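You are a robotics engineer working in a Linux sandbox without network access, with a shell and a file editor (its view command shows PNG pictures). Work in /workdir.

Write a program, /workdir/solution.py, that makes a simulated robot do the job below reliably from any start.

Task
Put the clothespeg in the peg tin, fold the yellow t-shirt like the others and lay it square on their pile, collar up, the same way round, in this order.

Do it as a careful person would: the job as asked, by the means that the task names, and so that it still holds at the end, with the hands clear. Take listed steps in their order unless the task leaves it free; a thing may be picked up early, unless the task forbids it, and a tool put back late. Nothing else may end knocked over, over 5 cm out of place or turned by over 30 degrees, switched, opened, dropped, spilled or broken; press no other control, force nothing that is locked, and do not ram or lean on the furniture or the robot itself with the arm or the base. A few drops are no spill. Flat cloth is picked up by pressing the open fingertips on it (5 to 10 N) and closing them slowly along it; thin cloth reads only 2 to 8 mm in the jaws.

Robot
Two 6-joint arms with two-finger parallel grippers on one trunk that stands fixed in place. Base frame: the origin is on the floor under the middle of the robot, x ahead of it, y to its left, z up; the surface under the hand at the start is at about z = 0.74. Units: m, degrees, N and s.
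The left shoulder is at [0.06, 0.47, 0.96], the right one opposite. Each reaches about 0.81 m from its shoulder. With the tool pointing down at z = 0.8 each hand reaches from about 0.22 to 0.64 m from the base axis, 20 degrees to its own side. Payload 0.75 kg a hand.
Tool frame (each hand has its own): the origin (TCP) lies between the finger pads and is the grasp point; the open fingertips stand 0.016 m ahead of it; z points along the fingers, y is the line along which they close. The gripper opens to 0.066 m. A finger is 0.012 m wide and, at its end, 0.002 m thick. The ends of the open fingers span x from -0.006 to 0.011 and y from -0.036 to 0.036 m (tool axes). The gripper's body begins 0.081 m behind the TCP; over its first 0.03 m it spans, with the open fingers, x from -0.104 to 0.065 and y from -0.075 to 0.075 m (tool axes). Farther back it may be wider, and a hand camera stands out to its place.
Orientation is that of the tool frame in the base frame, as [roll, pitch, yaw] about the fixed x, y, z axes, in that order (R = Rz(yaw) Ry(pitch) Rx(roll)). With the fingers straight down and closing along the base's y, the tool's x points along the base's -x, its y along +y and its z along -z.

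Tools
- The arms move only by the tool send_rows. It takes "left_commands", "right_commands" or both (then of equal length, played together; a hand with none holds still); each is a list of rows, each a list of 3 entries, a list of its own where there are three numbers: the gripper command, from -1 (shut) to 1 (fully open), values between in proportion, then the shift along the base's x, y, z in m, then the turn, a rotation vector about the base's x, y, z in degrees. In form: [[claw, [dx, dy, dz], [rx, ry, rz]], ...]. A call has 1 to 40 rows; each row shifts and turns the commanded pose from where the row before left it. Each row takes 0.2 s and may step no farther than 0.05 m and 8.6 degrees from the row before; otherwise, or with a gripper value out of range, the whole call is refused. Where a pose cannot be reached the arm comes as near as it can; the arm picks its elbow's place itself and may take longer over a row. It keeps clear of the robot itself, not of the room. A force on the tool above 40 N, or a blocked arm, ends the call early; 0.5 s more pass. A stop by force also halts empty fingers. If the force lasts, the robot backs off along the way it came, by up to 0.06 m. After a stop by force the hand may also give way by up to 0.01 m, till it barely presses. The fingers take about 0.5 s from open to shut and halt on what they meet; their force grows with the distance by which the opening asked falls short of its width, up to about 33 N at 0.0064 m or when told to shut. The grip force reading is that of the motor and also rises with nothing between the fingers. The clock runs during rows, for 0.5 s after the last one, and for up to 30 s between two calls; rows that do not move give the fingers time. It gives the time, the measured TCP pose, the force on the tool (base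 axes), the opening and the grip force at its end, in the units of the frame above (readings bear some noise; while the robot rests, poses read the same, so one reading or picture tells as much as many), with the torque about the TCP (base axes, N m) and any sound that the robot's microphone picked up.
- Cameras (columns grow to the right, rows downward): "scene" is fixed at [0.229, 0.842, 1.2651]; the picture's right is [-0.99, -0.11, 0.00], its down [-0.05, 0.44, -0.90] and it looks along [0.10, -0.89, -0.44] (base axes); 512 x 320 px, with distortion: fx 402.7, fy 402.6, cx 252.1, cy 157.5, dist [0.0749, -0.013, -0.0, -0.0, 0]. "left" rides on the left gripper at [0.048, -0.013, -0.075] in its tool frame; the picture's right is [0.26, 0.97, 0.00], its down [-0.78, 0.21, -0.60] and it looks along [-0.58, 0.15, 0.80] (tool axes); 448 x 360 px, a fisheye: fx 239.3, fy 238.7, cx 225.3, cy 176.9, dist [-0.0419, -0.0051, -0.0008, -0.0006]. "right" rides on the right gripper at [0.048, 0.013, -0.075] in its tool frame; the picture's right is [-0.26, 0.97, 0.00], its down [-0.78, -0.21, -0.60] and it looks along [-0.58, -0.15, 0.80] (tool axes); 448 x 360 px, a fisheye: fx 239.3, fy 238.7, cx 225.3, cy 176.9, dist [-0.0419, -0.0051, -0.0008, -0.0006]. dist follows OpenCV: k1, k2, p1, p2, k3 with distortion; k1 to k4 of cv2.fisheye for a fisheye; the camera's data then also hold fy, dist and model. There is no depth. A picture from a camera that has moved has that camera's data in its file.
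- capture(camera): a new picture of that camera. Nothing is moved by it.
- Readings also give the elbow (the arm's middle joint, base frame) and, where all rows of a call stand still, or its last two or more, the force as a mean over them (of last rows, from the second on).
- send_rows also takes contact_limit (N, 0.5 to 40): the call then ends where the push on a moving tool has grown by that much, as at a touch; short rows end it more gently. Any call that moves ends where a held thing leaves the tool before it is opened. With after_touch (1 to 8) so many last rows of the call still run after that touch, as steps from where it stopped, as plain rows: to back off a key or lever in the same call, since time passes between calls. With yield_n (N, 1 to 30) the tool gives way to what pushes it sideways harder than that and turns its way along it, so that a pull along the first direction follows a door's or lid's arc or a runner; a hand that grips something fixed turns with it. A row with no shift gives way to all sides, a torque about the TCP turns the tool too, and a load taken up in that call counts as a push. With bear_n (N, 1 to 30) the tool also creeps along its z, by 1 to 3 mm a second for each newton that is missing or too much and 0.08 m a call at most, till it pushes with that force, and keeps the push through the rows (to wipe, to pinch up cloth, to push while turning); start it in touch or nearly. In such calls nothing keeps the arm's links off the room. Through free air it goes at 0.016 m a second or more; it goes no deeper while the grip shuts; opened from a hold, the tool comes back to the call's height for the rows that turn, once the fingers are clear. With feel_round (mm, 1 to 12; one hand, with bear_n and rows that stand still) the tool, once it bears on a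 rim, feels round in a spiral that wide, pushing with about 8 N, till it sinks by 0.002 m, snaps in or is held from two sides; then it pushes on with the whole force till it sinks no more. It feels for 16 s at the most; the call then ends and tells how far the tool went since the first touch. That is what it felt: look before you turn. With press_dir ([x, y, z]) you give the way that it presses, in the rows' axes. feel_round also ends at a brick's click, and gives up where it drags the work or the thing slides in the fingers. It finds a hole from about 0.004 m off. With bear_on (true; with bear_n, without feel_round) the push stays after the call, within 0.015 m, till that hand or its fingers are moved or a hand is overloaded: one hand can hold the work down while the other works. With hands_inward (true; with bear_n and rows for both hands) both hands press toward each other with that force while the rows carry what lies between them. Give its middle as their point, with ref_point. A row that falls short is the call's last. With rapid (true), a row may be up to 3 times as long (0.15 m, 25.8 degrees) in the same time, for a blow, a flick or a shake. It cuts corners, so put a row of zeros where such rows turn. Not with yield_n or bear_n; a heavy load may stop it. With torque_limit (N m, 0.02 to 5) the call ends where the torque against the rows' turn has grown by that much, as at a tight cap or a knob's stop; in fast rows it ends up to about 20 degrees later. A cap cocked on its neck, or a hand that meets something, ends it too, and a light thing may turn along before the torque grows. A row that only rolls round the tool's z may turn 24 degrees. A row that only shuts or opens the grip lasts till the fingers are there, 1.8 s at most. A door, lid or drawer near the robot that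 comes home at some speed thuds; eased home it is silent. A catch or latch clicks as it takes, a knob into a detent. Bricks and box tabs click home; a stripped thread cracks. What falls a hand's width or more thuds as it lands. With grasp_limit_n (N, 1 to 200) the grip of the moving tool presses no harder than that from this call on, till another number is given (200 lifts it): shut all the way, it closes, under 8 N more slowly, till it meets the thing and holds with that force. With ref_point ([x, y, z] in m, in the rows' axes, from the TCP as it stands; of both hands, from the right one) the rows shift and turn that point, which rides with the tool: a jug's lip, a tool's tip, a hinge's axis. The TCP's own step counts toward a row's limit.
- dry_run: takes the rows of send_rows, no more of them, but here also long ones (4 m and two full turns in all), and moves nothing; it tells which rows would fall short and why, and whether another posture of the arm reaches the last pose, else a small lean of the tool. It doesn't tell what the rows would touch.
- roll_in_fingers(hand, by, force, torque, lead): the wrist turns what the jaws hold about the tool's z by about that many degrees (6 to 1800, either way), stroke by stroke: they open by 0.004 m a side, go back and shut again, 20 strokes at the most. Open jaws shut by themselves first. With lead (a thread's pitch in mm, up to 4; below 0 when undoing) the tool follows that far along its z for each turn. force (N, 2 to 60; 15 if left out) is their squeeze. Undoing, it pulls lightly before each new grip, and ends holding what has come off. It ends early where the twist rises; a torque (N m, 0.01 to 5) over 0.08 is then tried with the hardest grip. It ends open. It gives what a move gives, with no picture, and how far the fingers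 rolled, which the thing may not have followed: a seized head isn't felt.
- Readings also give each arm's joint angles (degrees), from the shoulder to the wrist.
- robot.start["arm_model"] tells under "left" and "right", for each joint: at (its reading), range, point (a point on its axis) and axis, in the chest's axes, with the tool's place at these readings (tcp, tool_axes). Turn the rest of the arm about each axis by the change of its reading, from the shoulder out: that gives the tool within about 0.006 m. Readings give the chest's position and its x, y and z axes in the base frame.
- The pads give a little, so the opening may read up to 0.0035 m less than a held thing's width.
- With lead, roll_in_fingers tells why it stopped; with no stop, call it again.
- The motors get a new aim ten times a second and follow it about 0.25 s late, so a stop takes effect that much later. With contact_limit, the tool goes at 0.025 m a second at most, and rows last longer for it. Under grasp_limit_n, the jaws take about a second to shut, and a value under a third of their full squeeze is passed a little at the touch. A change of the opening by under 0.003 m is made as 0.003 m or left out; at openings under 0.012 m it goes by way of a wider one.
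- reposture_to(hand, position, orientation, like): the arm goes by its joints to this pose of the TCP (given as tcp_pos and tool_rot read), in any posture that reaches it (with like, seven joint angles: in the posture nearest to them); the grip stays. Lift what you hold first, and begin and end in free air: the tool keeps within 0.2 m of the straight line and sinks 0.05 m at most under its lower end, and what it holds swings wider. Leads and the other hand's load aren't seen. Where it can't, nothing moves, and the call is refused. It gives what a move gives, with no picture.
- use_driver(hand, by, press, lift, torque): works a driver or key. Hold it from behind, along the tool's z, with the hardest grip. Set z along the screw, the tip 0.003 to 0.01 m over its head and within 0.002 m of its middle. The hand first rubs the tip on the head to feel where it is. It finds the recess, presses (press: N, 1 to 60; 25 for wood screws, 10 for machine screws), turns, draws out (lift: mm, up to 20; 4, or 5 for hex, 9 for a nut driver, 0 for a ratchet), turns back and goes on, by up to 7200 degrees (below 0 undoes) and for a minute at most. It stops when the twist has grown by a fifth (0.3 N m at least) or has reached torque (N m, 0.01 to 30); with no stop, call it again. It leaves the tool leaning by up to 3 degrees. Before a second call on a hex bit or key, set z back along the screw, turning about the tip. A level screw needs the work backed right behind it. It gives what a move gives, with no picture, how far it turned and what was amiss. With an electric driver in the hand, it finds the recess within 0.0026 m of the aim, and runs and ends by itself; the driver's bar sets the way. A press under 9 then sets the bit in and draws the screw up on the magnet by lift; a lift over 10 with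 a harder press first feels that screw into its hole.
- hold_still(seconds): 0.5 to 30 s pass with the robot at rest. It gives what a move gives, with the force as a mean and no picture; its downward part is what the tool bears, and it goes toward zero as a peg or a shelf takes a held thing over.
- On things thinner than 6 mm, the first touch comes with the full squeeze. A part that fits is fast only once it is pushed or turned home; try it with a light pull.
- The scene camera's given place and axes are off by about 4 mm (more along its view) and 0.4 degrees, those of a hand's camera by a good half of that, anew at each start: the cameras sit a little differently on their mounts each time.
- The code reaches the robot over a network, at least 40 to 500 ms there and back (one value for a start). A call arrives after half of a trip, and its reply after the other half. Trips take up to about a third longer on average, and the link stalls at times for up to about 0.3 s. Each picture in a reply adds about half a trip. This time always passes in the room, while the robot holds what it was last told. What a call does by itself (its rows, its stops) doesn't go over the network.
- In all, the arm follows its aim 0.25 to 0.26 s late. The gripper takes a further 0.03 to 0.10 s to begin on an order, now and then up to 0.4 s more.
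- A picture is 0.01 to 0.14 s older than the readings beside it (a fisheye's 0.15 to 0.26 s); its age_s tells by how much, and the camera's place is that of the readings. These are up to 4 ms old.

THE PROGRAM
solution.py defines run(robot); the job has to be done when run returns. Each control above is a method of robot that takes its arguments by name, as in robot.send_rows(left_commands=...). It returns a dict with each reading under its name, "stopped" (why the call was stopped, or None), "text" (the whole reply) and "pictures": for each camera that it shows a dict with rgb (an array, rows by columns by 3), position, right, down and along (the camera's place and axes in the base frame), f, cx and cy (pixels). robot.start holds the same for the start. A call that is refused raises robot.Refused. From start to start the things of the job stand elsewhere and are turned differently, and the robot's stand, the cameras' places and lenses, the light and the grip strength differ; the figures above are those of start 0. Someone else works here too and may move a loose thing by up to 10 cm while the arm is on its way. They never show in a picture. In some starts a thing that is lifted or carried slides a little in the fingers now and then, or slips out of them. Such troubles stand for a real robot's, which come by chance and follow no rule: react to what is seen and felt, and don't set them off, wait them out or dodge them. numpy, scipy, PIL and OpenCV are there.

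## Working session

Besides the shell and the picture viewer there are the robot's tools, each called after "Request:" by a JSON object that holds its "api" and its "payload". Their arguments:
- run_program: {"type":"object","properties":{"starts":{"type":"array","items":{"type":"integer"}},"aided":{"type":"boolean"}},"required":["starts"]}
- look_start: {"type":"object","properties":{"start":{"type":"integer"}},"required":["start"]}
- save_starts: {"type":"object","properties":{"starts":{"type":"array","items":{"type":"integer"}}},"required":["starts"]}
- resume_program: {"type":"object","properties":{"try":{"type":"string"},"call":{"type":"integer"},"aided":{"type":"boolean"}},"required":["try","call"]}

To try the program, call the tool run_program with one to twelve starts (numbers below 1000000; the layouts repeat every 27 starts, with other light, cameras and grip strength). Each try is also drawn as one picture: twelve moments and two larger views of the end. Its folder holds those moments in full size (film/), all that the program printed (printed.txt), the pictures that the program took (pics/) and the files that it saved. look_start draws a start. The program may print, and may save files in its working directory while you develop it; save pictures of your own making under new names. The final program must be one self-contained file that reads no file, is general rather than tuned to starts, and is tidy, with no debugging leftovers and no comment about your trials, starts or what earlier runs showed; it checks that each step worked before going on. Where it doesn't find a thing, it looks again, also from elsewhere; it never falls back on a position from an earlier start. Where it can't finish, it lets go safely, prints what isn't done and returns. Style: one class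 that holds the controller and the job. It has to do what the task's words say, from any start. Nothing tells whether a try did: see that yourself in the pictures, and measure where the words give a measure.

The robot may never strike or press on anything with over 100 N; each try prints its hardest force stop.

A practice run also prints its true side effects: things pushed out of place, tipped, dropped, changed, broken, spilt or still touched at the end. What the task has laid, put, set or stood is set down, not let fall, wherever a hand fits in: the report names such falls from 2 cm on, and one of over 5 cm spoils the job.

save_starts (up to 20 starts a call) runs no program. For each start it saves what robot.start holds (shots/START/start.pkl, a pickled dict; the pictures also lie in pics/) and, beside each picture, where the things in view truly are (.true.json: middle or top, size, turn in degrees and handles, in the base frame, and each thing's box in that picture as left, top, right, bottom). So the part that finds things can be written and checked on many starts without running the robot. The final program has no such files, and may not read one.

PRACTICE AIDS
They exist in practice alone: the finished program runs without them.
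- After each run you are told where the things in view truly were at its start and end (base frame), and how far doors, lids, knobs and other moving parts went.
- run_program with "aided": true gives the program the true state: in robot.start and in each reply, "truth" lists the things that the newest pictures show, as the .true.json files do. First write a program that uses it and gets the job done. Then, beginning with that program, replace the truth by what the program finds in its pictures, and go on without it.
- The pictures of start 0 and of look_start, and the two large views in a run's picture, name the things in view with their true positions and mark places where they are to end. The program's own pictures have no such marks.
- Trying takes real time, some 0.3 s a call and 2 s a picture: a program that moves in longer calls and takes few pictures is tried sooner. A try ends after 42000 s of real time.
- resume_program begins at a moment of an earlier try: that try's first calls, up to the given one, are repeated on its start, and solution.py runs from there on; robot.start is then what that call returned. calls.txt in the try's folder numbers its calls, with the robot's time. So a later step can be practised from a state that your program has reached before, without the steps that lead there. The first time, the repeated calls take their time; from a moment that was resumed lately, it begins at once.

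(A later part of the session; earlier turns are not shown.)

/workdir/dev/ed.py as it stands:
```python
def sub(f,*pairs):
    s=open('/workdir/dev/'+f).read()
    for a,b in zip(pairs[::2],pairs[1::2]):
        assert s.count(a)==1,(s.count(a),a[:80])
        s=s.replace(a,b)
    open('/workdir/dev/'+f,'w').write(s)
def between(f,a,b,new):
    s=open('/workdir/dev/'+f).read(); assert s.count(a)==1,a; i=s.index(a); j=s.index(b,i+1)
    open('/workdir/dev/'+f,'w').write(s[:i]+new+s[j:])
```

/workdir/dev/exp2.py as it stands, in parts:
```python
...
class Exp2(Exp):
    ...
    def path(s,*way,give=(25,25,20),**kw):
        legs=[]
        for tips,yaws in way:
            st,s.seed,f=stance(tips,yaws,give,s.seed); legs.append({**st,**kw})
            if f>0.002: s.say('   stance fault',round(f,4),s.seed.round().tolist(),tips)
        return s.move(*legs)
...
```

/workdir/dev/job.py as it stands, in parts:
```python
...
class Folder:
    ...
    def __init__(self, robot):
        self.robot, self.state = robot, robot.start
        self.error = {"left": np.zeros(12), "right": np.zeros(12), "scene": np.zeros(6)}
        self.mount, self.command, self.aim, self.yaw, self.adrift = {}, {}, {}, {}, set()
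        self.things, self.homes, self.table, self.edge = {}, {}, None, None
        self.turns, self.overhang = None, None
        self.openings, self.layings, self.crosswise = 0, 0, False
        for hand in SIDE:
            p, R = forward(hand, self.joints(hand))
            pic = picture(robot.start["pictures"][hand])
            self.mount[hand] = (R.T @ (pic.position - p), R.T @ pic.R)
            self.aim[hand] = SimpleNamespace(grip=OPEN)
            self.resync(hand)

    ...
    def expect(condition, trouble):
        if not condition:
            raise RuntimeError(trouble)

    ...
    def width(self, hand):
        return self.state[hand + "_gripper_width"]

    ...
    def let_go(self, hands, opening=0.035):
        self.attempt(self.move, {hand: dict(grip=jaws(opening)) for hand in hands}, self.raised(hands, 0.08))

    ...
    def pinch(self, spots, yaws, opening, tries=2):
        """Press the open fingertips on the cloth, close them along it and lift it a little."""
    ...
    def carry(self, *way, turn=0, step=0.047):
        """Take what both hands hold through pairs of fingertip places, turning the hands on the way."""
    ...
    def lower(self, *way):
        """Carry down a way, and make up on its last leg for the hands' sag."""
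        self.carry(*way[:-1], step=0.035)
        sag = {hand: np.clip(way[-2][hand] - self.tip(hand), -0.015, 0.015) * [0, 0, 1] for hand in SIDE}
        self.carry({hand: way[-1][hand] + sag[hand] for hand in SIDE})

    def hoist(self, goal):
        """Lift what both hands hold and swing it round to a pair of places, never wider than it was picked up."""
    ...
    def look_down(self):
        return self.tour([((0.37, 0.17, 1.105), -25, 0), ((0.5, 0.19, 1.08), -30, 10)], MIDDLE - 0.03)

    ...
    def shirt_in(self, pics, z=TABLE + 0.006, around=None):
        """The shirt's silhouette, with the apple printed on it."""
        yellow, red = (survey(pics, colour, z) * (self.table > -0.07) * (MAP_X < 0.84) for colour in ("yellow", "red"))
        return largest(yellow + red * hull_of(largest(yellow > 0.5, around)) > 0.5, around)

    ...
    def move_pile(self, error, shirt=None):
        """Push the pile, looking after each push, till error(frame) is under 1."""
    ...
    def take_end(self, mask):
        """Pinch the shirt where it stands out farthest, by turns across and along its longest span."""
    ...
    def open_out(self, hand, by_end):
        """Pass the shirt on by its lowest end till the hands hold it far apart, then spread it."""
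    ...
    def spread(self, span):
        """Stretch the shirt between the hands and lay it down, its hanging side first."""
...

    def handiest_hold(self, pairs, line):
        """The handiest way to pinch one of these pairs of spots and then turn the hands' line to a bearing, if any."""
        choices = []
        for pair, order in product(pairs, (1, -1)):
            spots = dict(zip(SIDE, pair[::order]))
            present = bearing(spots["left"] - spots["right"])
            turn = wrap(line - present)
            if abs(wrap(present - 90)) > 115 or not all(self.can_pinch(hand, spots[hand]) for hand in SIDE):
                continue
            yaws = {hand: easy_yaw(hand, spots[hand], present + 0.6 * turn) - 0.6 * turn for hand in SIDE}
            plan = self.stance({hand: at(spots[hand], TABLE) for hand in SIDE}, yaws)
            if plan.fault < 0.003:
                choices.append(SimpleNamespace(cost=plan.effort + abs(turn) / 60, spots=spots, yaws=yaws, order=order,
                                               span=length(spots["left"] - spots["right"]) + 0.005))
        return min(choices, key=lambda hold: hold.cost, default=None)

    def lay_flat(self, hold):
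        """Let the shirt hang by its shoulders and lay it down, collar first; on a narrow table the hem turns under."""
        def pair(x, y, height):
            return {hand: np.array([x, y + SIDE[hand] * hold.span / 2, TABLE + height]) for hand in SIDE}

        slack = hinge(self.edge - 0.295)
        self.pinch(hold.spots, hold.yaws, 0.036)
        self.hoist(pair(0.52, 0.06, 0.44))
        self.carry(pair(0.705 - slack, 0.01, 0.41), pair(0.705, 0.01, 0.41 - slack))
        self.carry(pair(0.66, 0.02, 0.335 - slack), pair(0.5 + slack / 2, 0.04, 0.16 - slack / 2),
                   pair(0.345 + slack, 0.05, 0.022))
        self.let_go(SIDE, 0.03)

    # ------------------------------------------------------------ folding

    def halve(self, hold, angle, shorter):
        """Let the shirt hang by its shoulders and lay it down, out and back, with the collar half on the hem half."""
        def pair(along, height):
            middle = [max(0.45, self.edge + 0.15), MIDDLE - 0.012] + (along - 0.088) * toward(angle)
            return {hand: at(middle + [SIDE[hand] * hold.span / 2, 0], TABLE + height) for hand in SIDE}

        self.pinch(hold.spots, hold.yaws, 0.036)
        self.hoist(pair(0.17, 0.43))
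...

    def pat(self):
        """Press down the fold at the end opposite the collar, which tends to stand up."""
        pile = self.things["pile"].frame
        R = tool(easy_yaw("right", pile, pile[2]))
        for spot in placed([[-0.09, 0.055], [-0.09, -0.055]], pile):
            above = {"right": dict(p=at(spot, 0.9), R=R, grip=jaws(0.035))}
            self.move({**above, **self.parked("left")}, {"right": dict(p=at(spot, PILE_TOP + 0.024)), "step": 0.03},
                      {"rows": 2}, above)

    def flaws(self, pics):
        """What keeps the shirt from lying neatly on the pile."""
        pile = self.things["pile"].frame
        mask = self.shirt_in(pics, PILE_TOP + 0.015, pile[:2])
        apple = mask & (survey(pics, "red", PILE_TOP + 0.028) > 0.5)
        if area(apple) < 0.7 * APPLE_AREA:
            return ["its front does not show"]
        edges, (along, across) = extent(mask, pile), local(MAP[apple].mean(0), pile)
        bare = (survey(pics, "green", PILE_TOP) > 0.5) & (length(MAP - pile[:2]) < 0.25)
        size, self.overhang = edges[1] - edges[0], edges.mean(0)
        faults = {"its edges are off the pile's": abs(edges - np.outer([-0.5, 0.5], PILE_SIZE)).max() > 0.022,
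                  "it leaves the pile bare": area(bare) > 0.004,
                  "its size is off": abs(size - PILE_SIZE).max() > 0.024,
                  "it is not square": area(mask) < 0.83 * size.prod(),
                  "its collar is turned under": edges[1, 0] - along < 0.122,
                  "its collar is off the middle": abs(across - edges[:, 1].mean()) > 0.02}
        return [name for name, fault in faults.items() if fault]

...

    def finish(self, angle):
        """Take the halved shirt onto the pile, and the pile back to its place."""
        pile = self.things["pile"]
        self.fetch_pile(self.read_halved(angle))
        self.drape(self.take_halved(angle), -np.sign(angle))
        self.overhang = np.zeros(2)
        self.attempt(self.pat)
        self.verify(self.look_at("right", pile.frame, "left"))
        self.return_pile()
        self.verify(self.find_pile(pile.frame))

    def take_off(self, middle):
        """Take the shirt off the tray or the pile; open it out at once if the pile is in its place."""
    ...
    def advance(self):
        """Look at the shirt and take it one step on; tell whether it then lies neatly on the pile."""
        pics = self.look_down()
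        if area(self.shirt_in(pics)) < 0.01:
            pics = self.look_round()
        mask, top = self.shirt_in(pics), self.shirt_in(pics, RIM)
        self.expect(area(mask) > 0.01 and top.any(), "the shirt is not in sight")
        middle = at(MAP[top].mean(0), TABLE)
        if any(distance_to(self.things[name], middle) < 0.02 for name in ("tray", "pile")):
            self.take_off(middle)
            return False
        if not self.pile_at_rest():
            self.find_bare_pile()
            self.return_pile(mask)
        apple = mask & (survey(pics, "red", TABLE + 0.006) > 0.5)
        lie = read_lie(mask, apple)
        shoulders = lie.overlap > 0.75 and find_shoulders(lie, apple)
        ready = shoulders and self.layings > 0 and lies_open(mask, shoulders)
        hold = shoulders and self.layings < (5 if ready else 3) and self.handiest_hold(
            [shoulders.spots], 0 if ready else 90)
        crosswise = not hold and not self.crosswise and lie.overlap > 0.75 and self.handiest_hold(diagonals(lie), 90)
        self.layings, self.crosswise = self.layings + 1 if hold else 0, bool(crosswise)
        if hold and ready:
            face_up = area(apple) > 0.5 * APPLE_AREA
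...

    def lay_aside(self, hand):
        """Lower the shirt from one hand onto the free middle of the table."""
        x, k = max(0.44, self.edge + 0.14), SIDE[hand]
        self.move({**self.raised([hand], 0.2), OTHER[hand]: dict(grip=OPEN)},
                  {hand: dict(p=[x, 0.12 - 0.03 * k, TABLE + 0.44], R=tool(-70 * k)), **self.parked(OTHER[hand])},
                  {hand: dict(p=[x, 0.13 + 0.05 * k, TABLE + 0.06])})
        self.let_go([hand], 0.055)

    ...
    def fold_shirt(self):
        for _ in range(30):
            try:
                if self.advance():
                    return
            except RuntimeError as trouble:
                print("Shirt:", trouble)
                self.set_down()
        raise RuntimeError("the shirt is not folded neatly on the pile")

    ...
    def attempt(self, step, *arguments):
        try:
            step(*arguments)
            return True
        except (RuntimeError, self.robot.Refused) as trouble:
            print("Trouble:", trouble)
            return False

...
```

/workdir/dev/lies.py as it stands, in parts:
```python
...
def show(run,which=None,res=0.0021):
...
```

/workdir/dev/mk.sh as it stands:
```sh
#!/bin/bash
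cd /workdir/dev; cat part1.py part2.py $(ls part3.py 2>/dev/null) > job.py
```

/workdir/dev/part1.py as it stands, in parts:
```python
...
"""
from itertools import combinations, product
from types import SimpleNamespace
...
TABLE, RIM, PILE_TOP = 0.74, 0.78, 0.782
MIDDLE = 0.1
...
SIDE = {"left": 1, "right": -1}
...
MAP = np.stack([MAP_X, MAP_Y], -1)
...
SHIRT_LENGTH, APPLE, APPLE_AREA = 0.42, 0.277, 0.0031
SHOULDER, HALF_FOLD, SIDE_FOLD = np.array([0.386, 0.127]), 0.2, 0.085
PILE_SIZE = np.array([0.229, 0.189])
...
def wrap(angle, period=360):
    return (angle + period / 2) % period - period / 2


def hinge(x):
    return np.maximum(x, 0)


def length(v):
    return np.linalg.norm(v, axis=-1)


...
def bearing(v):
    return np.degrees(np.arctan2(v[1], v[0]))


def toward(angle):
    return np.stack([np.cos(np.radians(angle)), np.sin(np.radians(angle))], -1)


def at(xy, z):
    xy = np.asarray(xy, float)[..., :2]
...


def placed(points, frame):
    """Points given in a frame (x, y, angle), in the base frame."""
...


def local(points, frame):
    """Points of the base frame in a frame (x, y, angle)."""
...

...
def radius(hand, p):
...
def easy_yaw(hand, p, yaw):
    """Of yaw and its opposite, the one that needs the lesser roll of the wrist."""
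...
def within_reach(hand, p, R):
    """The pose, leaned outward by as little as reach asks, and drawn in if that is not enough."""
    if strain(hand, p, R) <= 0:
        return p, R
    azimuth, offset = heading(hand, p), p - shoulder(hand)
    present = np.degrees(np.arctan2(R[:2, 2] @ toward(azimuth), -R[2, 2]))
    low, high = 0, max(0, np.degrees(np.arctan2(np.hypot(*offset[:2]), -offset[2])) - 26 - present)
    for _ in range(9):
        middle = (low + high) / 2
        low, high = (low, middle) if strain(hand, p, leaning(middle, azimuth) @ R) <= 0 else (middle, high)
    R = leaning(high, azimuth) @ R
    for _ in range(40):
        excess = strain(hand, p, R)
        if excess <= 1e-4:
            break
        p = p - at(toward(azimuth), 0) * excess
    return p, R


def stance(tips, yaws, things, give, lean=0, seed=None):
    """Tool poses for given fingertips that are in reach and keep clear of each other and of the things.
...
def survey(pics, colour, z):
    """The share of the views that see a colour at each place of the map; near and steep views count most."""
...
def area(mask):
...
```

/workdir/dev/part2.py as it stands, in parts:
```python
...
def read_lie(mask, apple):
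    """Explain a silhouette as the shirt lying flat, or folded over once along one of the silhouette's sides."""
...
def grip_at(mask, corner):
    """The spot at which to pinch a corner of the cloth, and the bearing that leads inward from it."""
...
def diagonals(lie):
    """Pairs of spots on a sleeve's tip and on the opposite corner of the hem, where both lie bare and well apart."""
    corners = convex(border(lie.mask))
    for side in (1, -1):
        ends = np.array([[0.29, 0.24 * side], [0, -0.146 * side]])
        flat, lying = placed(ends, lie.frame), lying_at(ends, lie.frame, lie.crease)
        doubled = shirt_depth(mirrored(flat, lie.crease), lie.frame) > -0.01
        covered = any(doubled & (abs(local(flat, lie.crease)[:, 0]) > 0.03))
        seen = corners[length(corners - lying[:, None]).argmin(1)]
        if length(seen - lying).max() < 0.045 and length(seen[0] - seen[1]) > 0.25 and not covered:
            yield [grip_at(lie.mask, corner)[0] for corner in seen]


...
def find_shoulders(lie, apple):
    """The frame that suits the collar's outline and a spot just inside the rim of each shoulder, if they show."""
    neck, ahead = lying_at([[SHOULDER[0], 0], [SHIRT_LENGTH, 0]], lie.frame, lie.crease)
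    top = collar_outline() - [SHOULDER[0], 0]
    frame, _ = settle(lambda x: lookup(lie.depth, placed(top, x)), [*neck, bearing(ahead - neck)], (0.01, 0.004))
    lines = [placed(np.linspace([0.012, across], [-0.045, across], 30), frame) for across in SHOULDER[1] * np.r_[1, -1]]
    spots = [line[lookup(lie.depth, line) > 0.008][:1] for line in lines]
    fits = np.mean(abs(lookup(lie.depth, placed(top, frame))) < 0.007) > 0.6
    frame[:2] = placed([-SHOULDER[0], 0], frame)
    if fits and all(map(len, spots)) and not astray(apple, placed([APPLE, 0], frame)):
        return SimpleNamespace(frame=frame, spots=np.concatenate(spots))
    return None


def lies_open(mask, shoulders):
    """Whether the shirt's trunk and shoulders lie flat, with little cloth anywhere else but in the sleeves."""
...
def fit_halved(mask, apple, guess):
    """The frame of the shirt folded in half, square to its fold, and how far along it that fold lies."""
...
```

```bash
cd /workdir/dev; cp part3.py part3_v3.py; cp part2.py part2_v3.py; cat > /tmp/e.py <<'E'
import sys; sys.path.insert(0,'/workdir/dev')
from ed import *
between('part3.py','    def handiest_hold(','    def lay_flat(','''    def handiest_hold(self, pairs, line):
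        """The handiest of these (left, right) spots to pinch and then turn the hands' line to a bearing, if any."""
        choices = []
        for left, right in pairs:
            spots, present = {"left": left, "right": right}, bearing(left - right)
            turn = wrap(line - present)
            if max(abs(wrap(present - 90)), abs(turn)) > 120 or not all(map(self.can_pinch, SIDE, (left, right))):
                continue
            yaws = {hand: easy_yaw(hand, spots[hand], present + 0.6 * turn) - 0.6 * turn for hand in SIDE}
            plan = self.stance({hand: at(spots[hand], TABLE) for hand in SIDE}, yaws)
            if plan.fault < 0.003:
                choices.append(SimpleNamespace(cost=plan.effort + abs(turn) / 60, spots=spots, yaws=yaws,
                                               span=length(left - right) + 0.005))
        return min(choices, key=lambda hold: hold.cost, default=None)

''')
between('part3.py','''    # ------------------------------------------------------------ folding
''','    def pat(','''    def double_back(self, hold, frame, extra):
        """Lay the shirt down by its shoulders, out and back along a frame; the upper part is longer by twice extra."""
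        def pair(along, height):
            line = hold.span * toward(wrap(frame[2] + 90, 180))
            return {hand: at(placed([along, 0], frame) + SIDE[hand] * line / 2, TABLE + height) for hand in SIDE}

        self.pinch(hold.spots, hold.yaws, 0.036)
        self.hoist(pair(0.082, 0.43))
        self.carry(pair(0.127, 0.402))
        self.lower(pair(0.047, 0.352), pair(extra - 0.084, 0.232 + extra), pair(extra - 0.103, 0.214 + extra))
        self.carry(pair(0.003 + 1.5 * extra, 0.142 + extra / 2), pair(0.097 + 2 * extra, 0.024), step=0.035)
        self.let_go(SIDE, 0.03)

    def turn_over(self, hold):
        """Lay a face-down shirt face up with its collar to the right, where the hands can swap shoulders."""
        slant = np.interp(self.edge, [0.29, 0.33], [0, 22])
        far = [np.clip(self.edge + 0.292, 0.555, 0.595), -0.022, slant - 90]
        self.double_back(hold, np.r_[placed([-0.189, -hold.span / 2], far), far[2]], 0.046)

    # ------------------------------------------------------------ folding

    def halve(self, hold):
        """Fold the collar half onto the hem half, with the collar to the left."""
        self.double_back(hold, [max(0.45, self.edge + 0.15), MIDDLE - 0.012, 90], 0)

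    def read_halved(self):
        pics = self.look_down()
        mask = self.shirt_in(pics, TABLE + 0.01)
        apple = mask & (survey(pics, "red", TABLE + 0.012) > 0.5)
        self.expect(area(apple) > 0.7 * APPLE_AREA, "the halved shirt does not show its front")
        frame, fold = fit_halved(mask, MAP[apple].mean(0), 90)
        along, across = local(MAP[mask], frame).T
        flap = across[abs(along - fold - 0.012) < 0.006].max(initial=0) - SIDE_FOLD
        self.expect(abs(SHIRT_LENGTH - fold - 0.218) < 0.025, "the half fold is out of true")
        self.expect(flap > 0.048, "the near side is too short to turn under")
        return SimpleNamespace(frame=frame, fold=fold, mask=mask)

    def fetch_pile(self, halved):
        """Bring the pile beside the halved shirt and roughly in line with it, where both hands reach across it."""
        def awkward(frames):
            reach = np.maximum(*(radius("left", placed([0.07, side], frames)) for side in (0.09, -0.09)))
            askew = abs(wrap(frames[..., 2] - halved.frame[2] - 20))
            return hinge(reach - 0.675) / 0.028 + hinge(askew - 20) / 7 + hinge(0.4 - frames[..., 0]) / 0.02

        self.move_pile(awkward, halved.mask)

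    def take_halved(self):
        """Pinch all layers of the halved shirt on its near fold line; give where, along the shirt from its middle."""
        for inset in (0.058, 0.072, 0.086):
            halved = self.read_halved()
            along = {"left": SHIRT_LENGTH - inset, "right": halved.fold + 0.025}
            spots = {hand: placed([along[hand], SIDE_FOLD], halved.frame) for hand in SIDE}
            yaws = dict.fromkeys(SIDE, halved.frame[2] - 180)
            if self.attempt(self.pinch, spots, yaws, 0.06, 1) and self.width("left") > 0.0034:
                self.hoist({hand: at(spots[hand] + [0.04, 0.003 * SIDE[hand]], PILE_TOP + 0.35) for hand in SIDE})
                return {hand: along[hand] - (halved.fold + SHIRT_LENGTH) / 2 for hand in SIDE}
            self.let_go(SIDE, 0.06)
        raise RuntimeError("the halved shirt's layers could not all be pinched")

    def drape(self, along):
        """Lay the hanging halved shirt on the pile, out and back, so that both of its sides turn under."""
        def line(ahead, height):
            return {hand: at(placed([along[hand] + 0.005 * SIDE[hand], -ahead], self.things["pile"].frame),
                             PILE_TOP + height) for hand in SIDE}

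        self.hoist(line(-0.066, 0.355))
        self.lower(line(-0.056, 0.315), line(0.074, 0.186), line(0.094, 0.164))
        self.carry(line(0.009, 0.112), line(-0.059, 0.026), step=0.035)
        self.let_go(SIDE, 0.03)

''')
sub('part3.py','''        faults = {"its edges are off the pile's": abs(edges - np.outer([-0.5, 0.5], PILE_SIZE)).max() > 0.022,
''','''        beyond = edges * [[-1], [1]] - PILE_SIZE / 2
        faults = {"its edges are off the pile's": beyond.max() > 0.017 or beyond.min() < -0.022,
''','def finish(self, angle):','def finish(self):','self.fetch_pile(self.read_halved(angle))','self.fetch_pile(self.read_halved())',
'self.drape(self.take_halved(angle), -np.sign(angle))','self.drape(self.take_halved())')
between('part3.py','''        apple = mask & (survey(pics, "red", TABLE + 0.006) > 0.5)
        lie = read_lie''','    def lay_aside(','''        step, hold = self.next_step(mask, mask & (survey(pics, "red", TABLE + 0.006) > 0.5))
        self.layings = 1 + self.layings if step == self.lay_flat else int(step == self.turn_over)
        self.last_step = step
        step(hold)
        if step == self.halve:
            self.finish()
        return step == self.halve

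    def next_step(self, mask, apple):
        """The step that suits the way the shirt lies on the table, and what to take hold of for it."""
        lie, face_up = read_lie(mask, apple), area(apple) > 0.3 * APPLE_AREA
        plain = lie.overlap > 0.75 and self.last_step != self.halve
        shoulders, choices = plain and find_shoulders(lie, apple), []
        if shoulders and self.layings and (not face_up or lies_open(mask, shoulders)):
            choices.append((self.halve if face_up else self.turn_over, [shoulders.spots], 0))
        if shoulders and self.layings < 4:
            choices.append((self.lay_flat, [shoulders.spots], 90))
        if plain and self.last_step != self.spread_crosswise:
            choices.append((self.spread_crosswise, diagonals(lie), 90))
        for step, pairs, line in choices:
            hold = self.handiest_hold(pairs, line)
            if hold:
                return step, hold
        return self.reopen, mask

''')
sub('part3.py','self.openings, self.layings, self.crosswise = 0, 0, False','self.openings, self.layings, self.last_step = 0, 0, None',
'''    def handiest_hold(''','''    def reopen(self, mask):
        self.open_out(self.take_end(mask), True)

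    def spread_crosswise(self, hold):
        self.pinch(hold.spots, hold.yaws, 0.055)
        self.spread(0.42)

    def handiest_hold(''',
'''            self.take_off(middle)
''','''            self.layings, self.last_step = 0, None
            self.take_off(middle)
''','for _ in range(30):\n            try:\n                if self.advance','for _ in range(40):\n            try:\n                if self.advance')
sub('part2.py','''            yield [grip_at(lie.mask, corner)[0] for corner in seen]''','''            yield from permutations(grip_at(lie.mask, corner)[0] for corner in seen)''',
'SHOULDER[1] * np.r_[1, -1]]','SHOULDER[1] * np.r_[-1, 1]]',
'''"""The frame that suits the collar's outline and a spot just inside the rim of each shoulder, if they show."""''','''"""The frame that suits the collar's outline and, for each hand, a spot on a shoulder's rim, if these show."""''')
sub('part1.py','import combinations, product','import combinations, permutations, product')
E
python3 /tmp/e.py; ./mk.sh; python3 -c "import job"; awk 'length>120' job.py; grep -n "def advance" -A45 part3.py
```

```text
750:    def advance(self):
751-        """Look at the shirt and take it one step on; tell whether it then lies neatly on the pile."""
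752-        pics = self.look_down()
753-        if area(self.shirt_in(pics)) < 0.01:
754-            pics = self.look_round()
755-        mask, top = self.shirt_in(pics), self.shirt_in(pics, RIM)
756-        self.expect(area(mask) > 0.01 and top.any(), "the shirt is not in sight")
757-        middle = at(MAP[top].mean(0), TABLE)
758-        if any(distance_to(self.things[name], middle) < 0.02 for name in ("tray", "pile")):
759-            self.layings, self.last_step = 0, None
760-            self.take_off(middle)
761-            return False
762-        if not self.pile_at_rest():
763-            self.find_bare_pile()
764-            self.return_pile(mask)
765-        step, hold = self.next_step(mask, mask & (survey(pics, "red", TABLE + 0.006) > 0.5))
766-        self.layings = 1 + self.layings if step == self.lay_flat else int(step == self.turn_over)
767-        self.last_step = step
768-        step(hold)
769-        if step == self.halve:
770-            self.finish()
771-        return step == self.halve
772-
773-    def next_step(self, mask, apple):
774-        """The step that suits the way the shirt lies on the table, and what to take hold of for it."""
775-        lie, face_up = read_lie(mask, apple), area(apple) > 0.3 * APPLE_AREA
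776-        plain = lie.overlap > 0.75 and self.last_step != self.halve
777-        shoulders, choices = plain and find_shoulders(lie, apple), []
778-        if shoulders and self.layings and (not face_up or lies_open(mask, shoulders)):
779-            choices.append((self.halve if face_up else self.turn_over, [shoulders.spots], 0))
780-        if shoulders and self.layings < 4:
781-            choices.append((self.lay_flat, [shoulders.spots], 90))
782-        if plain and self.last_step != self.spread_crosswise:
783-            choices.append((self.spread_crosswise, diagonals(lie), 90))
784-        for step, pairs, line in choices:
785-            hold = self.handiest_hold(pairs, line)
786-            if hold:
787-                return step, hold
788-        return self.reopen, mask
789-
790-    def lay_aside(self, hand):
791-        """Lower the shirt from one hand onto the free middle of the table."""
792-        x, k = max(0.44, self.edge + 0.14), SIDE[hand]
793-        self.move({**self.raised([hand], 0.2), OTHER[hand]: dict(grip=OPEN)},
794-                  {hand: dict(p=[x, 0.12 - 0.03 * k, TABLE + 0.44], R=tool(-70 * k)), **self.parked(OTHER[hand])},
795-                  {hand: dict(p=[x, 0.13 + 0.05 * k, TABLE + 0.06])})
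```

```bash
cd /workdir; ls; ls dev; wc -l dev/part*.py dev/job.py solution.py
```

```text
dev
pics
runs
shots
solution.py
start0
__pycache__
both.py
core.py
dev.py
devjob.py
e1.py
e2.py
e3.py
e4.py
e5.py
ed.py
ends.py
exp.py
exp2.py
exp3.py
fake.py
final.py
flaps.py
halves.py
job.py
lib.py
lies.py
mk.sh
mklog.py
montage.py
offs.py
orth.py
out
part1.py
part2.py
part2_v1.py
part2_v3.py
part3.py
part3_v1.py
part3_v2.py
part3_v3.py
pinchlog.py
pushfit.py
pushlog.py
q.py
reg.py
sagfit.py
scenes.py
see.py
sheet.py
show.sh
stages.py
steps.py
stiff.py
t.py
t_cal.py
t_cal2.py
t_col.py
t_diag.py
t_flaw.py
t_gap.py
t_lie.py
t_plan.py
t_push.py
t_sh.py
t_stock.py
taper.py
tiplog.py
v2.py
v3.py
view.py
   423 dev/part1.py
   196 dev/part2.py
   169 dev/part2_v1.py
   196 dev/part2_v3.py
   850 dev/part3.py
   726 dev/part3_v1.py
   827 dev/part3_v2.py
   830 dev/part3_v3.py
  1469 dev/job.py
  1539 solution.py
  7225 total
```

```bash
cd /workdir/dev; cat part1.py
```

```text
"""Puts the clothespeg in its tin, then folds the yellow t-shirt onto the pile of the others.

The shirt is opened out and laid face up, folded in half, and draped on the pile so that both of its sides turn
under. That takes both hands, so the tray and the pile are shifted for the while and put back at the end.
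"""
from itertools import combinations, permutations, product
from types import SimpleNamespace

import cv2
import numpy as np
from scipy import ndimage
from scipy.optimize import least_squares
from scipy.spatial.transform import Rotation

TABLE, RIM, PILE_TOP = 0.74, 0.78, 0.782
MIDDLE = 0.1
OPEN, SHUT = 1.0, -1.0
SIDE = {"left": 1, "right": -1}
OTHER = {"left": "right", "right": "left"}

UPPER_ARM, FOREARM, HAND, ELBOW_BEND = 0.3058, 0.3, 0.1997, np.radians(11.27)
FINGERTIP, REACH, SAG = 0.016, 0.594, 0.009
DOWN = np.diag([-1.0, 1.0, -1.0])
FLANGE = np.array([[0, 0, 1.0], [0, 1, 0], [-1, 0, 0]])
PALM_BALLS = [[0, y, -0.096, 0.023] for y in np.linspace(-0.06, 0.06, 6)] + [
    [0, 0, -0.13, 0.033], [0, 0, -0.165, 0.033], [-0.05, 0, -0.115, 0.022], [-0.082, 0, -0.118, 0.03],
    [0.05, 0, -0.08, 0.022]]
HAND_BALLS = np.array([[0, 0, -0.015, 0.02], [0, 0, -0.055, 0.03]] + PALM_BALLS)

CELL = 0.004
MAP_X, MAP_Y = np.meshgrid(np.arange(0.12, 1.0, CELL), np.arange(-0.8, 0.8, CELL), indexing="ij")
MAP = np.stack([MAP_X, MAP_Y], -1)

# One half of each outline, as (along, across). A shirt's collar points along; the flat shirt's origin is on its hem.
SHIRT, FOLDED, TRAY, TIN = (np.concatenate([half, np.array(half)[::-1] * [1, -1]]) for half in (
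    [[0.407, 0], [0.42, 0.06], [0.379, 0.14], [0.305, 0.25], [0.225, 0.2], [0.24, 0.153], [0, 0.146]],
    [[0.096, 0], [0.106, 0.052], [0.095, 0.062], [0.085, 0.088], [-0.095, 0.083], [-0.106, 0.07]],
    [[0.135, 0.1], [0.12, 0.115], [-0.12, 0.115], [-0.135, 0.1]],
    [[0.08, 0.042], [-0.08, 0.042]]))
SHIRT_LENGTH, APPLE, APPLE_AREA = 0.42, 0.277, 0.0031
SHOULDER, HALF_FOLD, SIDE_FOLD = np.array([0.386, 0.127]), 0.2, 0.085
PILE_SIZE = np.array([0.229, 0.189])


# ---------------------------------------------------------------- geometry

def wrap(angle, period=360):
    return (angle + period / 2) % period - period / 2


def hinge(x):
    return np.maximum(x, 0)


def length(v):
    return np.linalg.norm(v, axis=-1)


def unit(v):
    return np.asarray(v, float) / (length(v) + 1e-12)


def bearing(v):
    return np.degrees(np.arctan2(v[1], v[0]))


def toward(angle):
    return np.stack([np.cos(np.radians(angle)), np.sin(np.radians(angle))], -1)


def at(xy, z):
    xy = np.asarray(xy, float)[..., :2]
    return np.concatenate([xy, np.full(xy.shape[:-1] + (1,), z)], -1)


def placed(points, frame):
    """Points given in a frame (x, y, angle), in the base frame."""
    points, frame = np.asarray(points), np.asarray(frame)
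    return frame[..., :2] + points[..., :1] * toward(frame[..., 2]) + points[..., 1:] * toward(frame[..., 2] + 90)


def local(points, frame):
    """Points of the base frame in a frame (x, y, angle)."""
    frame = np.asarray(frame)
    offset, u = points - frame[..., :2], toward(frame[..., 2])
    return np.stack([offset[..., 0] * u[..., 0] + offset[..., 1] * u[..., 1],
                     offset[..., 1] * u[..., 0] - offset[..., 0] * u[..., 1]], -1)


def about(axis, radians):
    c, s, i, j = np.cos(radians), np.sin(radians), (axis + 1) % 3, (axis + 2) % 3
    R = np.eye(3)
    R[i, i], R[i, j], R[j, i], R[j, j] = c, -s, s, c
    return R


def leaning(lean, azimuth):
    """The rotation that swings a downward tool's tip toward the azimuth."""
    turn = about(2, np.radians(azimuth))
    return turn @ about(1, -np.radians(lean)) @ turn.T


def tool(yaw=0, lean=0, azimuth=None):
    """A downward tool whose camera looks toward yaw; its jaws close across that."""
    return leaning(lean, yaw if azimuth is None else azimuth) @ about(2, np.radians(yaw)) @ DOWN


def jaws(opening):
    return opening / 0.033 - 1


def block(frame, outline, top):
    """A thing that stands in the way, as a box around its outline."""
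    return SimpleNamespace(frame=np.array(frame), half=np.max(outline, 0), top=top)


def distance_to(box, points):
    beside = length(hinge(abs(local(points[..., :2], box.frame)) - box.half))
    return np.hypot(beside, hinge(points[..., 2] - box.top))


STAND = block([-0.1, 0, 0], [[0.3, 0.6]], 0.83)


# ---------------------------------------------------------------- the arms

def shoulder(hand):
    return np.array([0.06, 0.47 * SIDE[hand], 0.96])


def heading(hand, p):
    return bearing(np.asarray(p)[:2] - shoulder(hand)[:2])


def radius(hand, p):
    return length(np.asarray(p)[..., :2] - shoulder(hand)[:2])


def easy_yaw(hand, p, yaw):
    """Of yaw and its opposite, the one that needs the lesser roll of the wrist."""
    return heading(hand, p) + wrap(yaw - heading(hand, p), 180)


def elbow(hand, q):
    return shoulder(hand) + (about(2, -SIDE[hand] * q[0]) @ about(1, q[1] + ELBOW_BEND))[:, 2] * UPPER_ARM


def forward(hand, q):
    s = SIDE[hand]
    fore = about(2, -s * q[0]) @ about(1, q[1] + q[2] - np.pi / 2)
    wrist = fore @ about(0, -s * q[3]) @ about(1, q[4]) @ about(0, -s * q[5])
    return elbow(hand, q) + fore[:, 0] * FOREARM + wrist[:, 0] * HAND, wrist @ FLANGE


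def inverse(hand, p, R):
    s = SIDE[hand]
    w = p - R[:, 2] * HAND - shoulder(hand)
    d = np.sqrt(w @ w)
    waist = np.arctan2(w[1], w[0])
    rise = np.arccos(min(1, (UPPER_ARM**2 + d * d - FOREARM**2) / (2 * UPPER_ARM * d)))
    inner = np.arccos(max(-1, (UPPER_ARM**2 + FOREARM**2 - d * d) / (2 * UPPER_ARM * FOREARM)))
    q1 = np.arctan2(np.hypot(w[0], w[1]), w[2]) - rise - ELBOW_BEND
    q2 = np.pi - inner + ELBOW_BEND
    M = (about(2, waist) @ about(1, q1 + q2 - np.pi / 2)).T @ R @ FLANGE.T
    return np.array([-s * waist, q1, q2, -s * np.arctan2(M[1, 0], -M[2, 0]),
                     np.arctan2(np.hypot(M[1, 0], M[2, 0]), M[0, 0]), -s * np.arctan2(M[0, 1], M[0, 2])])


def strain(hand, p, R):
    """Above zero where the pose lies beyond the arm's reach or the wrist's bend."""
    q = np.degrees(inverse(hand, p, R))
    return max(length(p - R[:, 2] * HAND - shoulder(hand)) - REACH, (q[4] - 120) * 0.003, (q[1] - 67) * 0.0015)


def within_reach(hand, p, R):
    """The pose, leaned outward by as little as reach asks, and drawn in if that is not enough."""
    if strain(hand, p, R) <= 0:
        return p, R
    azimuth, offset = heading(hand, p), p - shoulder(hand)
    present = np.degrees(np.arctan2(R[:2, 2] @ toward(azimuth), -R[2, 2]))
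    low, high = 0, max(0, np.degrees(np.arctan2(np.hypot(*offset[:2]), -offset[2])) - 26 - present)
    for _ in range(9):
        middle = (low + high) / 2
        low, high = (low, middle) if strain(hand, p, leaning(middle, azimuth) @ R) <= 0 else (middle, high)
    R = leaning(high, azimuth) @ R
    for _ in range(40):
        excess = strain(hand, p, R)
        if excess <= 1e-4:
            break
        p = p - at(toward(azimuth), 0) * excess
    return p, R


def stance(tips, yaws, things, give, lean=0, seed=None):
    """Tool poses for given fingertips that are in reach and keep clear of each other and of the things.

    Each tool twists away from its yaw, and leans along and across it, by as little as it must; give weighs these.
    """
    def poses(x):
        turns = {hand: leaning(across, yaws[hand] + 90) @ tool(yaws[hand] + twist, lean + along, yaws[hand])
                 for hand, (twist, along, across) in zip(tips, x.reshape(-1, 3))}
        return {hand: dict(p=tips[hand] - R[:, 2] * FINGERTIP, R=R) for hand, R in turns.items()}

    def faults(x):
        found, hulls = [], []
        for hand, pose in poses(x).items():
            p, R = pose["p"], pose["R"]
            q, wrist = inverse(hand, p, R), p - R[:, 2] * HAND
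            balls = np.r_[np.c_[HAND_BALLS[:, :3] @ R.T + p, HAND_BALLS[:, 3]],
                          np.c_[np.linspace(wrist, elbow(hand, q), 8), np.full(8, 0.033)]]
            q, body = np.degrees(q), balls[2:]
            found += [length(wrist - shoulder(hand)) - REACH + 0.003, (q[1] - 66) * 0.0015, (q[4] - 118) * 0.002,
                      (22 - q[4]) * 0.001, (abs(q[3]) - 100) * 0.0003, (abs(q[5]) - 168) * 0.001,
                      TABLE + 0.012 - min(body[:, 2] - body[:, 3])]
            found += [0.014 - min(distance_to(box, body) - body[:, 3]) for box in (STAND, *things)]
            hulls.append(balls)
        if len(hulls) == 2:
            a, b = hulls
            found.append(0.025 - np.min(length(a[:, None, :3] - b[:, :3]) - a[:, None, 3] - b[:, 3]))
        return hinge(np.array(found))

    weights = np.tile(give, len(tips))
    x = np.zeros(len(weights)) if seed is None else seed
    if faults(0 * x).any():
        for softness in (0.01, 0.003, 0.001):
            x = least_squares(lambda y: np.r_[(y - 100) / weights, faults(y - 100) / softness], x + 100,
                              x_scale=10, diff_step=2e-3, max_nfev=12, ftol=1e-3).x - 100
    else:
        x = 0 * x
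    return SimpleNamespace(poses=poses(x), turns=x, effort=length(x / weights), fault=faults(x).max())


# ---------------------------------------------------------------- pictures

def picture(data):
    u, _, v = np.linalg.svd(np.array([data["right"], data["down"], data["along"]], float).T)
    return SimpleNamespace(
        rgb=np.asarray(data["rgb"]), position=np.array(data["position"], float), R=u @ v, colours=None,
        focal=np.array([data["f"], data.get("fy", data["f"])]), centre=np.array([data["cx"], data["cy"]]),
        dist=np.array(data.get("dist", np.zeros(5)), float), fisheye=data.get("model") == "fisheye")


def project(pic, points):
    c = (points - pic.position) @ pic.R
    r = np.hypot(c[..., 0], c[..., 1]) + 1e-12
    t = np.arctan2(r, c[..., 2]) if pic.fisheye else r / np.maximum(c[..., 2], 1e-3)
    terms = pic.dist[:4] if pic.fisheye else pic.dist[[0, 1, 4]]
    bent = t * np.polyval(np.r_[terms[::-1], 1], np.minimum(t * t, 2.2))
    return c[..., :2] * (bent / r)[..., None] * pic.focal + pic.centre


def rectify(pic, image, z):
    """The image as seen from straight above, for what lies at height z."""
    uv = project(pic, at(MAP, z)).astype(np.float32)
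    return cv2.remap(np.asarray(image, np.float32), uv[..., 0], uv[..., 1], cv2.INTER_LINEAR)


def tints(pic):
    """Each pixel's warmth, greenness and brightness against the table's; that is the bluest wide thing in view."""
    rgb = cv2.GaussianBlur(pic.rgb.astype(np.float32), (0, 0), 0.7) + 3
    warm, green = np.log(rgb[..., 0] / rgb[..., 2]), np.log(rgb[..., 1] / np.sqrt(rgb[..., 0] * rgb[..., 2]))
    light = rgb.max(2)
    lit = light > 0.4 * np.percentile(light, 80)
    table = lit & (warm < np.percentile(warm[lit], 8) + 0.13)
    return warm - np.median(warm[table]), green - np.median(green[table]), light / np.median(light[table])


def table_grain(pic):
    """The table top's mottling on the map, and where it is seen."""
    sight = at(MAP, TABLE) - pic.position
    sight /= length(sight)[..., None]
    warm, green, light = (cv2.GaussianBlur(tint, (0, 0), 1) for tint in tints(pic))
    table = (warm < 0.14) & (abs(green) < 0.1) & (light > 0.55)
    seen = rectify(pic, ndimage.binary_erosion(table, iterations=3), TABLE) > 0.99
    seen = (seen & (sight @ pic.R[:, 2] > 0.45) & (sight[..., 2] < -0.33)).astype(np.float32)
    grey = np.log(cv2.GaussianBlur(pic.rgb.astype(np.float32), (0, 0), 0.8) @ np.float32([0.45, 0.4, 0.15]) + 5)
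    grey = rectify(pic, grey, TABLE) * seen
    fine, coarse = (cv2.GaussianBlur(grey, (0, 0), s) / (cv2.GaussianBlur(seen, (0, 0), s) + 1e-4) for s in (0.9, 3))
    grain = (fine - coarse) * seen
    spread = 1.48 * np.median(abs(grain[seen > 0])) + 1e-6 if seen.any() else 1
    return np.clip(grain / spread, -2.5, 2.5).astype(np.float32), seen


def match_grain(first, second, search, half=14, stride=12):
    """Pairs of map points at which two pictures show the same patch of the table."""
    (a, seen_a), (b, seen_b) = first, second
    size, pad = 2 * half + 1, half + search
    usable = (cv2.blur(seen_a, (size, size)) > 0.6) & (cv2.blur(seen_b, (size, size)) > 0.4)
    a, b, pairs = np.pad(a, half), np.pad(b, pad), []
    for i, j in np.argwhere(usable[::stride, ::stride]) * stride:
        score = cv2.matchTemplate(b[i:i + 2 * pad + 1, j:j + 2 * pad + 1], a[i:i + size, j:j + size], cv2.TM_CCORR)
        _, best, _, (v, u) = cv2.minMaxLoc(score)
        if not (0 < u < 2 * search and 0 < v < 2 * search) or best < 0.2 * size**2:
            continue
        before, after = score[[u - 1, u], [v, v - 1]], score[[u + 1, u], [v, v + 1]]
        shift = np.array([u, v]) - search + 0.5 * (before - after) / (before + after - 2 * best - 1e-6)
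        score[max(0, u - 3):u + 4, max(0, v - 3):v + 4] = 0
        if score.max() < 0.72 * best:
            pairs.append([MAP[i, j], MAP[i, j] + shift * CELL])
    return np.reshape(pairs, (-1, 2, 2))


def colours(pic):
    """Sort a picture's pixels by their tints, which glare washes out; the robot's own dark parts are not clear."""
    warm, green, light = tints(pic)
    glare = hinge(cv2.GaussianBlur(pic.rgb[..., 0].astype(np.float32), (0, 0), 0.7) - 225) / 30
    core = (warm > 0.78 - 0.28 * glare) & (green > np.maximum(0.125 - 0.02 * glare, 0.11 * warm)) & (light > 0.3)
    yellow = ndimage.binary_dilation(core, iterations=3) & (warm > 0.66 - 0.2 * glare) & (green > 0.07)
    dark = (light < 0.62) & (abs(warm - 0.35) < 0.25) & (abs(green) < 0.1) | (light < 0.2)
    dark = ndimage.binary_dilation(ndimage.binary_opening(dark, iterations=2), iterations=3)
    sunlit = (light > 1.25) & (abs(warm - 0.33) < 0.12)
    return {"yellow": yellow, "clear": ~dark, "red": (warm > 0.6) & (green < 0.13 * glare - 0.22),
            "green": (green > 0.13 - 0.095 * sunlit) & (abs(warm - 0.35) < 0.3) & (light > 0.3) & ~yellow,
            "table": (warm < 0.19) & (abs(green) < 0.1) & (light > 0.3),
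            "pale": (warm > 0.28) & (warm < 1.2) & (abs(green - 0.02) < 0.13) & (light > 0.6) | yellow}


def survey(pics, colour, z):
    """The share of the views that see a colour at each place of the map; near and steep views count most."""
    votes, weights = 0, 1e-9
    for pic in pics:
        pic.colours = pic.colours or colours(pic)
        sight = at(MAP, z) - pic.position
        distance = length(sight)
        clear, found = np.moveaxis(rectify(pic, np.dstack([pic.colours["clear"], pic.colours[colour]]), z), -1, 0)
        weight = (clear > 0.99) * (sight @ pic.R[:, 2] > 0.3 * distance) * sight[..., 2]**6 / distance**8
        votes, weights = votes + weight * found, weights + weight
    return votes / weights


# ---------------------------------------------------------------- shapes on the map

def largest(mask, around=None):
    """The largest patch of a mask, or the one that is largest around a place, with its holes filled."""
    labels, _ = ndimage.label(ndimage.binary_opening(mask))
    counted = labels.ravel() if around is None else labels[length(MAP - around) < 0.08]
    return ndimage.binary_fill_holes(labels == 1 + np.argmax(np.bincount(counted, minlength=2)[1:]))


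def area(mask):
    return mask.sum() * CELL**2


def extent(mask, frame):
    """A mask's least and greatest coordinates in a frame."""
    return np.percentile(local(MAP[mask], frame), [0.3, 99.7], 0) + [[-CELL / 2], [CELL / 2]]


def overlap(a, b):
    return (a & b).sum() / max(1, (a | b).sum())


def painted(polygon):
    image = np.zeros(MAP_X.shape, np.uint8)
    cv2.fillPoly(image, [np.round((polygon - MAP[0, 0])[:, ::-1] / CELL * 16).astype(np.int32)], 1, shift=4)
    return image > 0


def border(mask):
    contours, _ = cv2.findContours(mask.astype(np.uint8), cv2.RETR_EXTERNAL, cv2.CHAIN_APPROX_NONE)
    columns, rows = max(contours, key=len)[:, 0].T
    return MAP[rows, columns]


def convex(points):
    return cv2.convexHull(points.astype(np.float32))[:, 0].astype(float)


def hull_of(mask):
    return painted(convex(border(mask))) if mask.any() else mask


def dense(polygon, step=0.006):
    return np.concatenate([np.linspace(a, b, int(length(b - a) / step + 0.5), endpoint=False)
                           for a, b in zip(polygon, np.roll(polygon, -1, 0))])


def depth_in(mask):
    """The distance from a mask's edge, above zero inside it."""
    return (ndimage.distance_transform_edt(mask) - ndimage.distance_transform_edt(~mask) - mask + 0.5) * CELL


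def lookup(field, points, order=1):
    return ndimage.map_coordinates(field, np.moveaxis((points - MAP[0, 0]) / CELL, -1, 0), order=order, mode="nearest")


def settle(misses, start, scales=(0.02, 0.005)):
    """Adjust frames (x, y, angle, ...) until most of the misses vanish; give them and their cost."""
    x, size = np.array(start, float), np.resize([0.01, 0.01, 3], len(start))
    for scale in scales:
        result = least_squares(lambda y: misses(x + (y - 10) * size), np.full(len(x), 10.0), loss="cauchy",
                               f_scale=scale, diff_step=0.01, max_nfev=15)
        x = x + (result.x - 10) * size
    return x, result.cost


def fit_outline(mask, points, middle, angles):
    """The frame at which an outline's points lie best on a mask's edge, and the share of them that do."""
    depth = depth_in(mask)
    frame, _ = min((settle(lambda x: lookup(depth, placed(points, x)), [*middle, angle]) for angle in angles),
                   key=lambda fit: fit[1])
    return frame, np.mean(abs(lookup(depth, placed(points, frame))) < 0.01)


def find_thing(mask, outline, angles=range(0, 360, 45)):
    mask = largest(mask)
    if area(mask) < 0.5 * area(painted(outline + 0.5)):
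        return None
    frame, share = fit_outline(mask, dense(outline), MAP[mask].mean(0), angles)
    return frame if share > 0.55 else None


def find_peg(pale, ground, likely):
    """The best match for a pale bar of the peg's size with nothing but the ground around it: (score, frame)."""
    cells = np.stack(np.mgrid[-20:21, -20:21], -1) * CELL
    pale, ground, best = pale.astype(np.float32), ground.astype(np.float32), (0, np.zeros(3))
    for angle in range(0, 180, 6):
        beyond = np.max(abs(local(cells, [0, 0, angle])) - [0.055, 0.008], -1)
        bar, ring = (np.float32(part / part.sum()) for part in (beyond < 0, abs(beyond - 0.012) < 0.005))
        score = (cv2.filter2D(pale, -1, bar - ring) * hinge(2 * cv2.filter2D(ground, -1, ring) - 1)) * likely
        if score.max() > best[0]:
            best = (score.max(), np.r_[MAP.reshape(-1, 2)[score.argmax()], angle])
    return best
```

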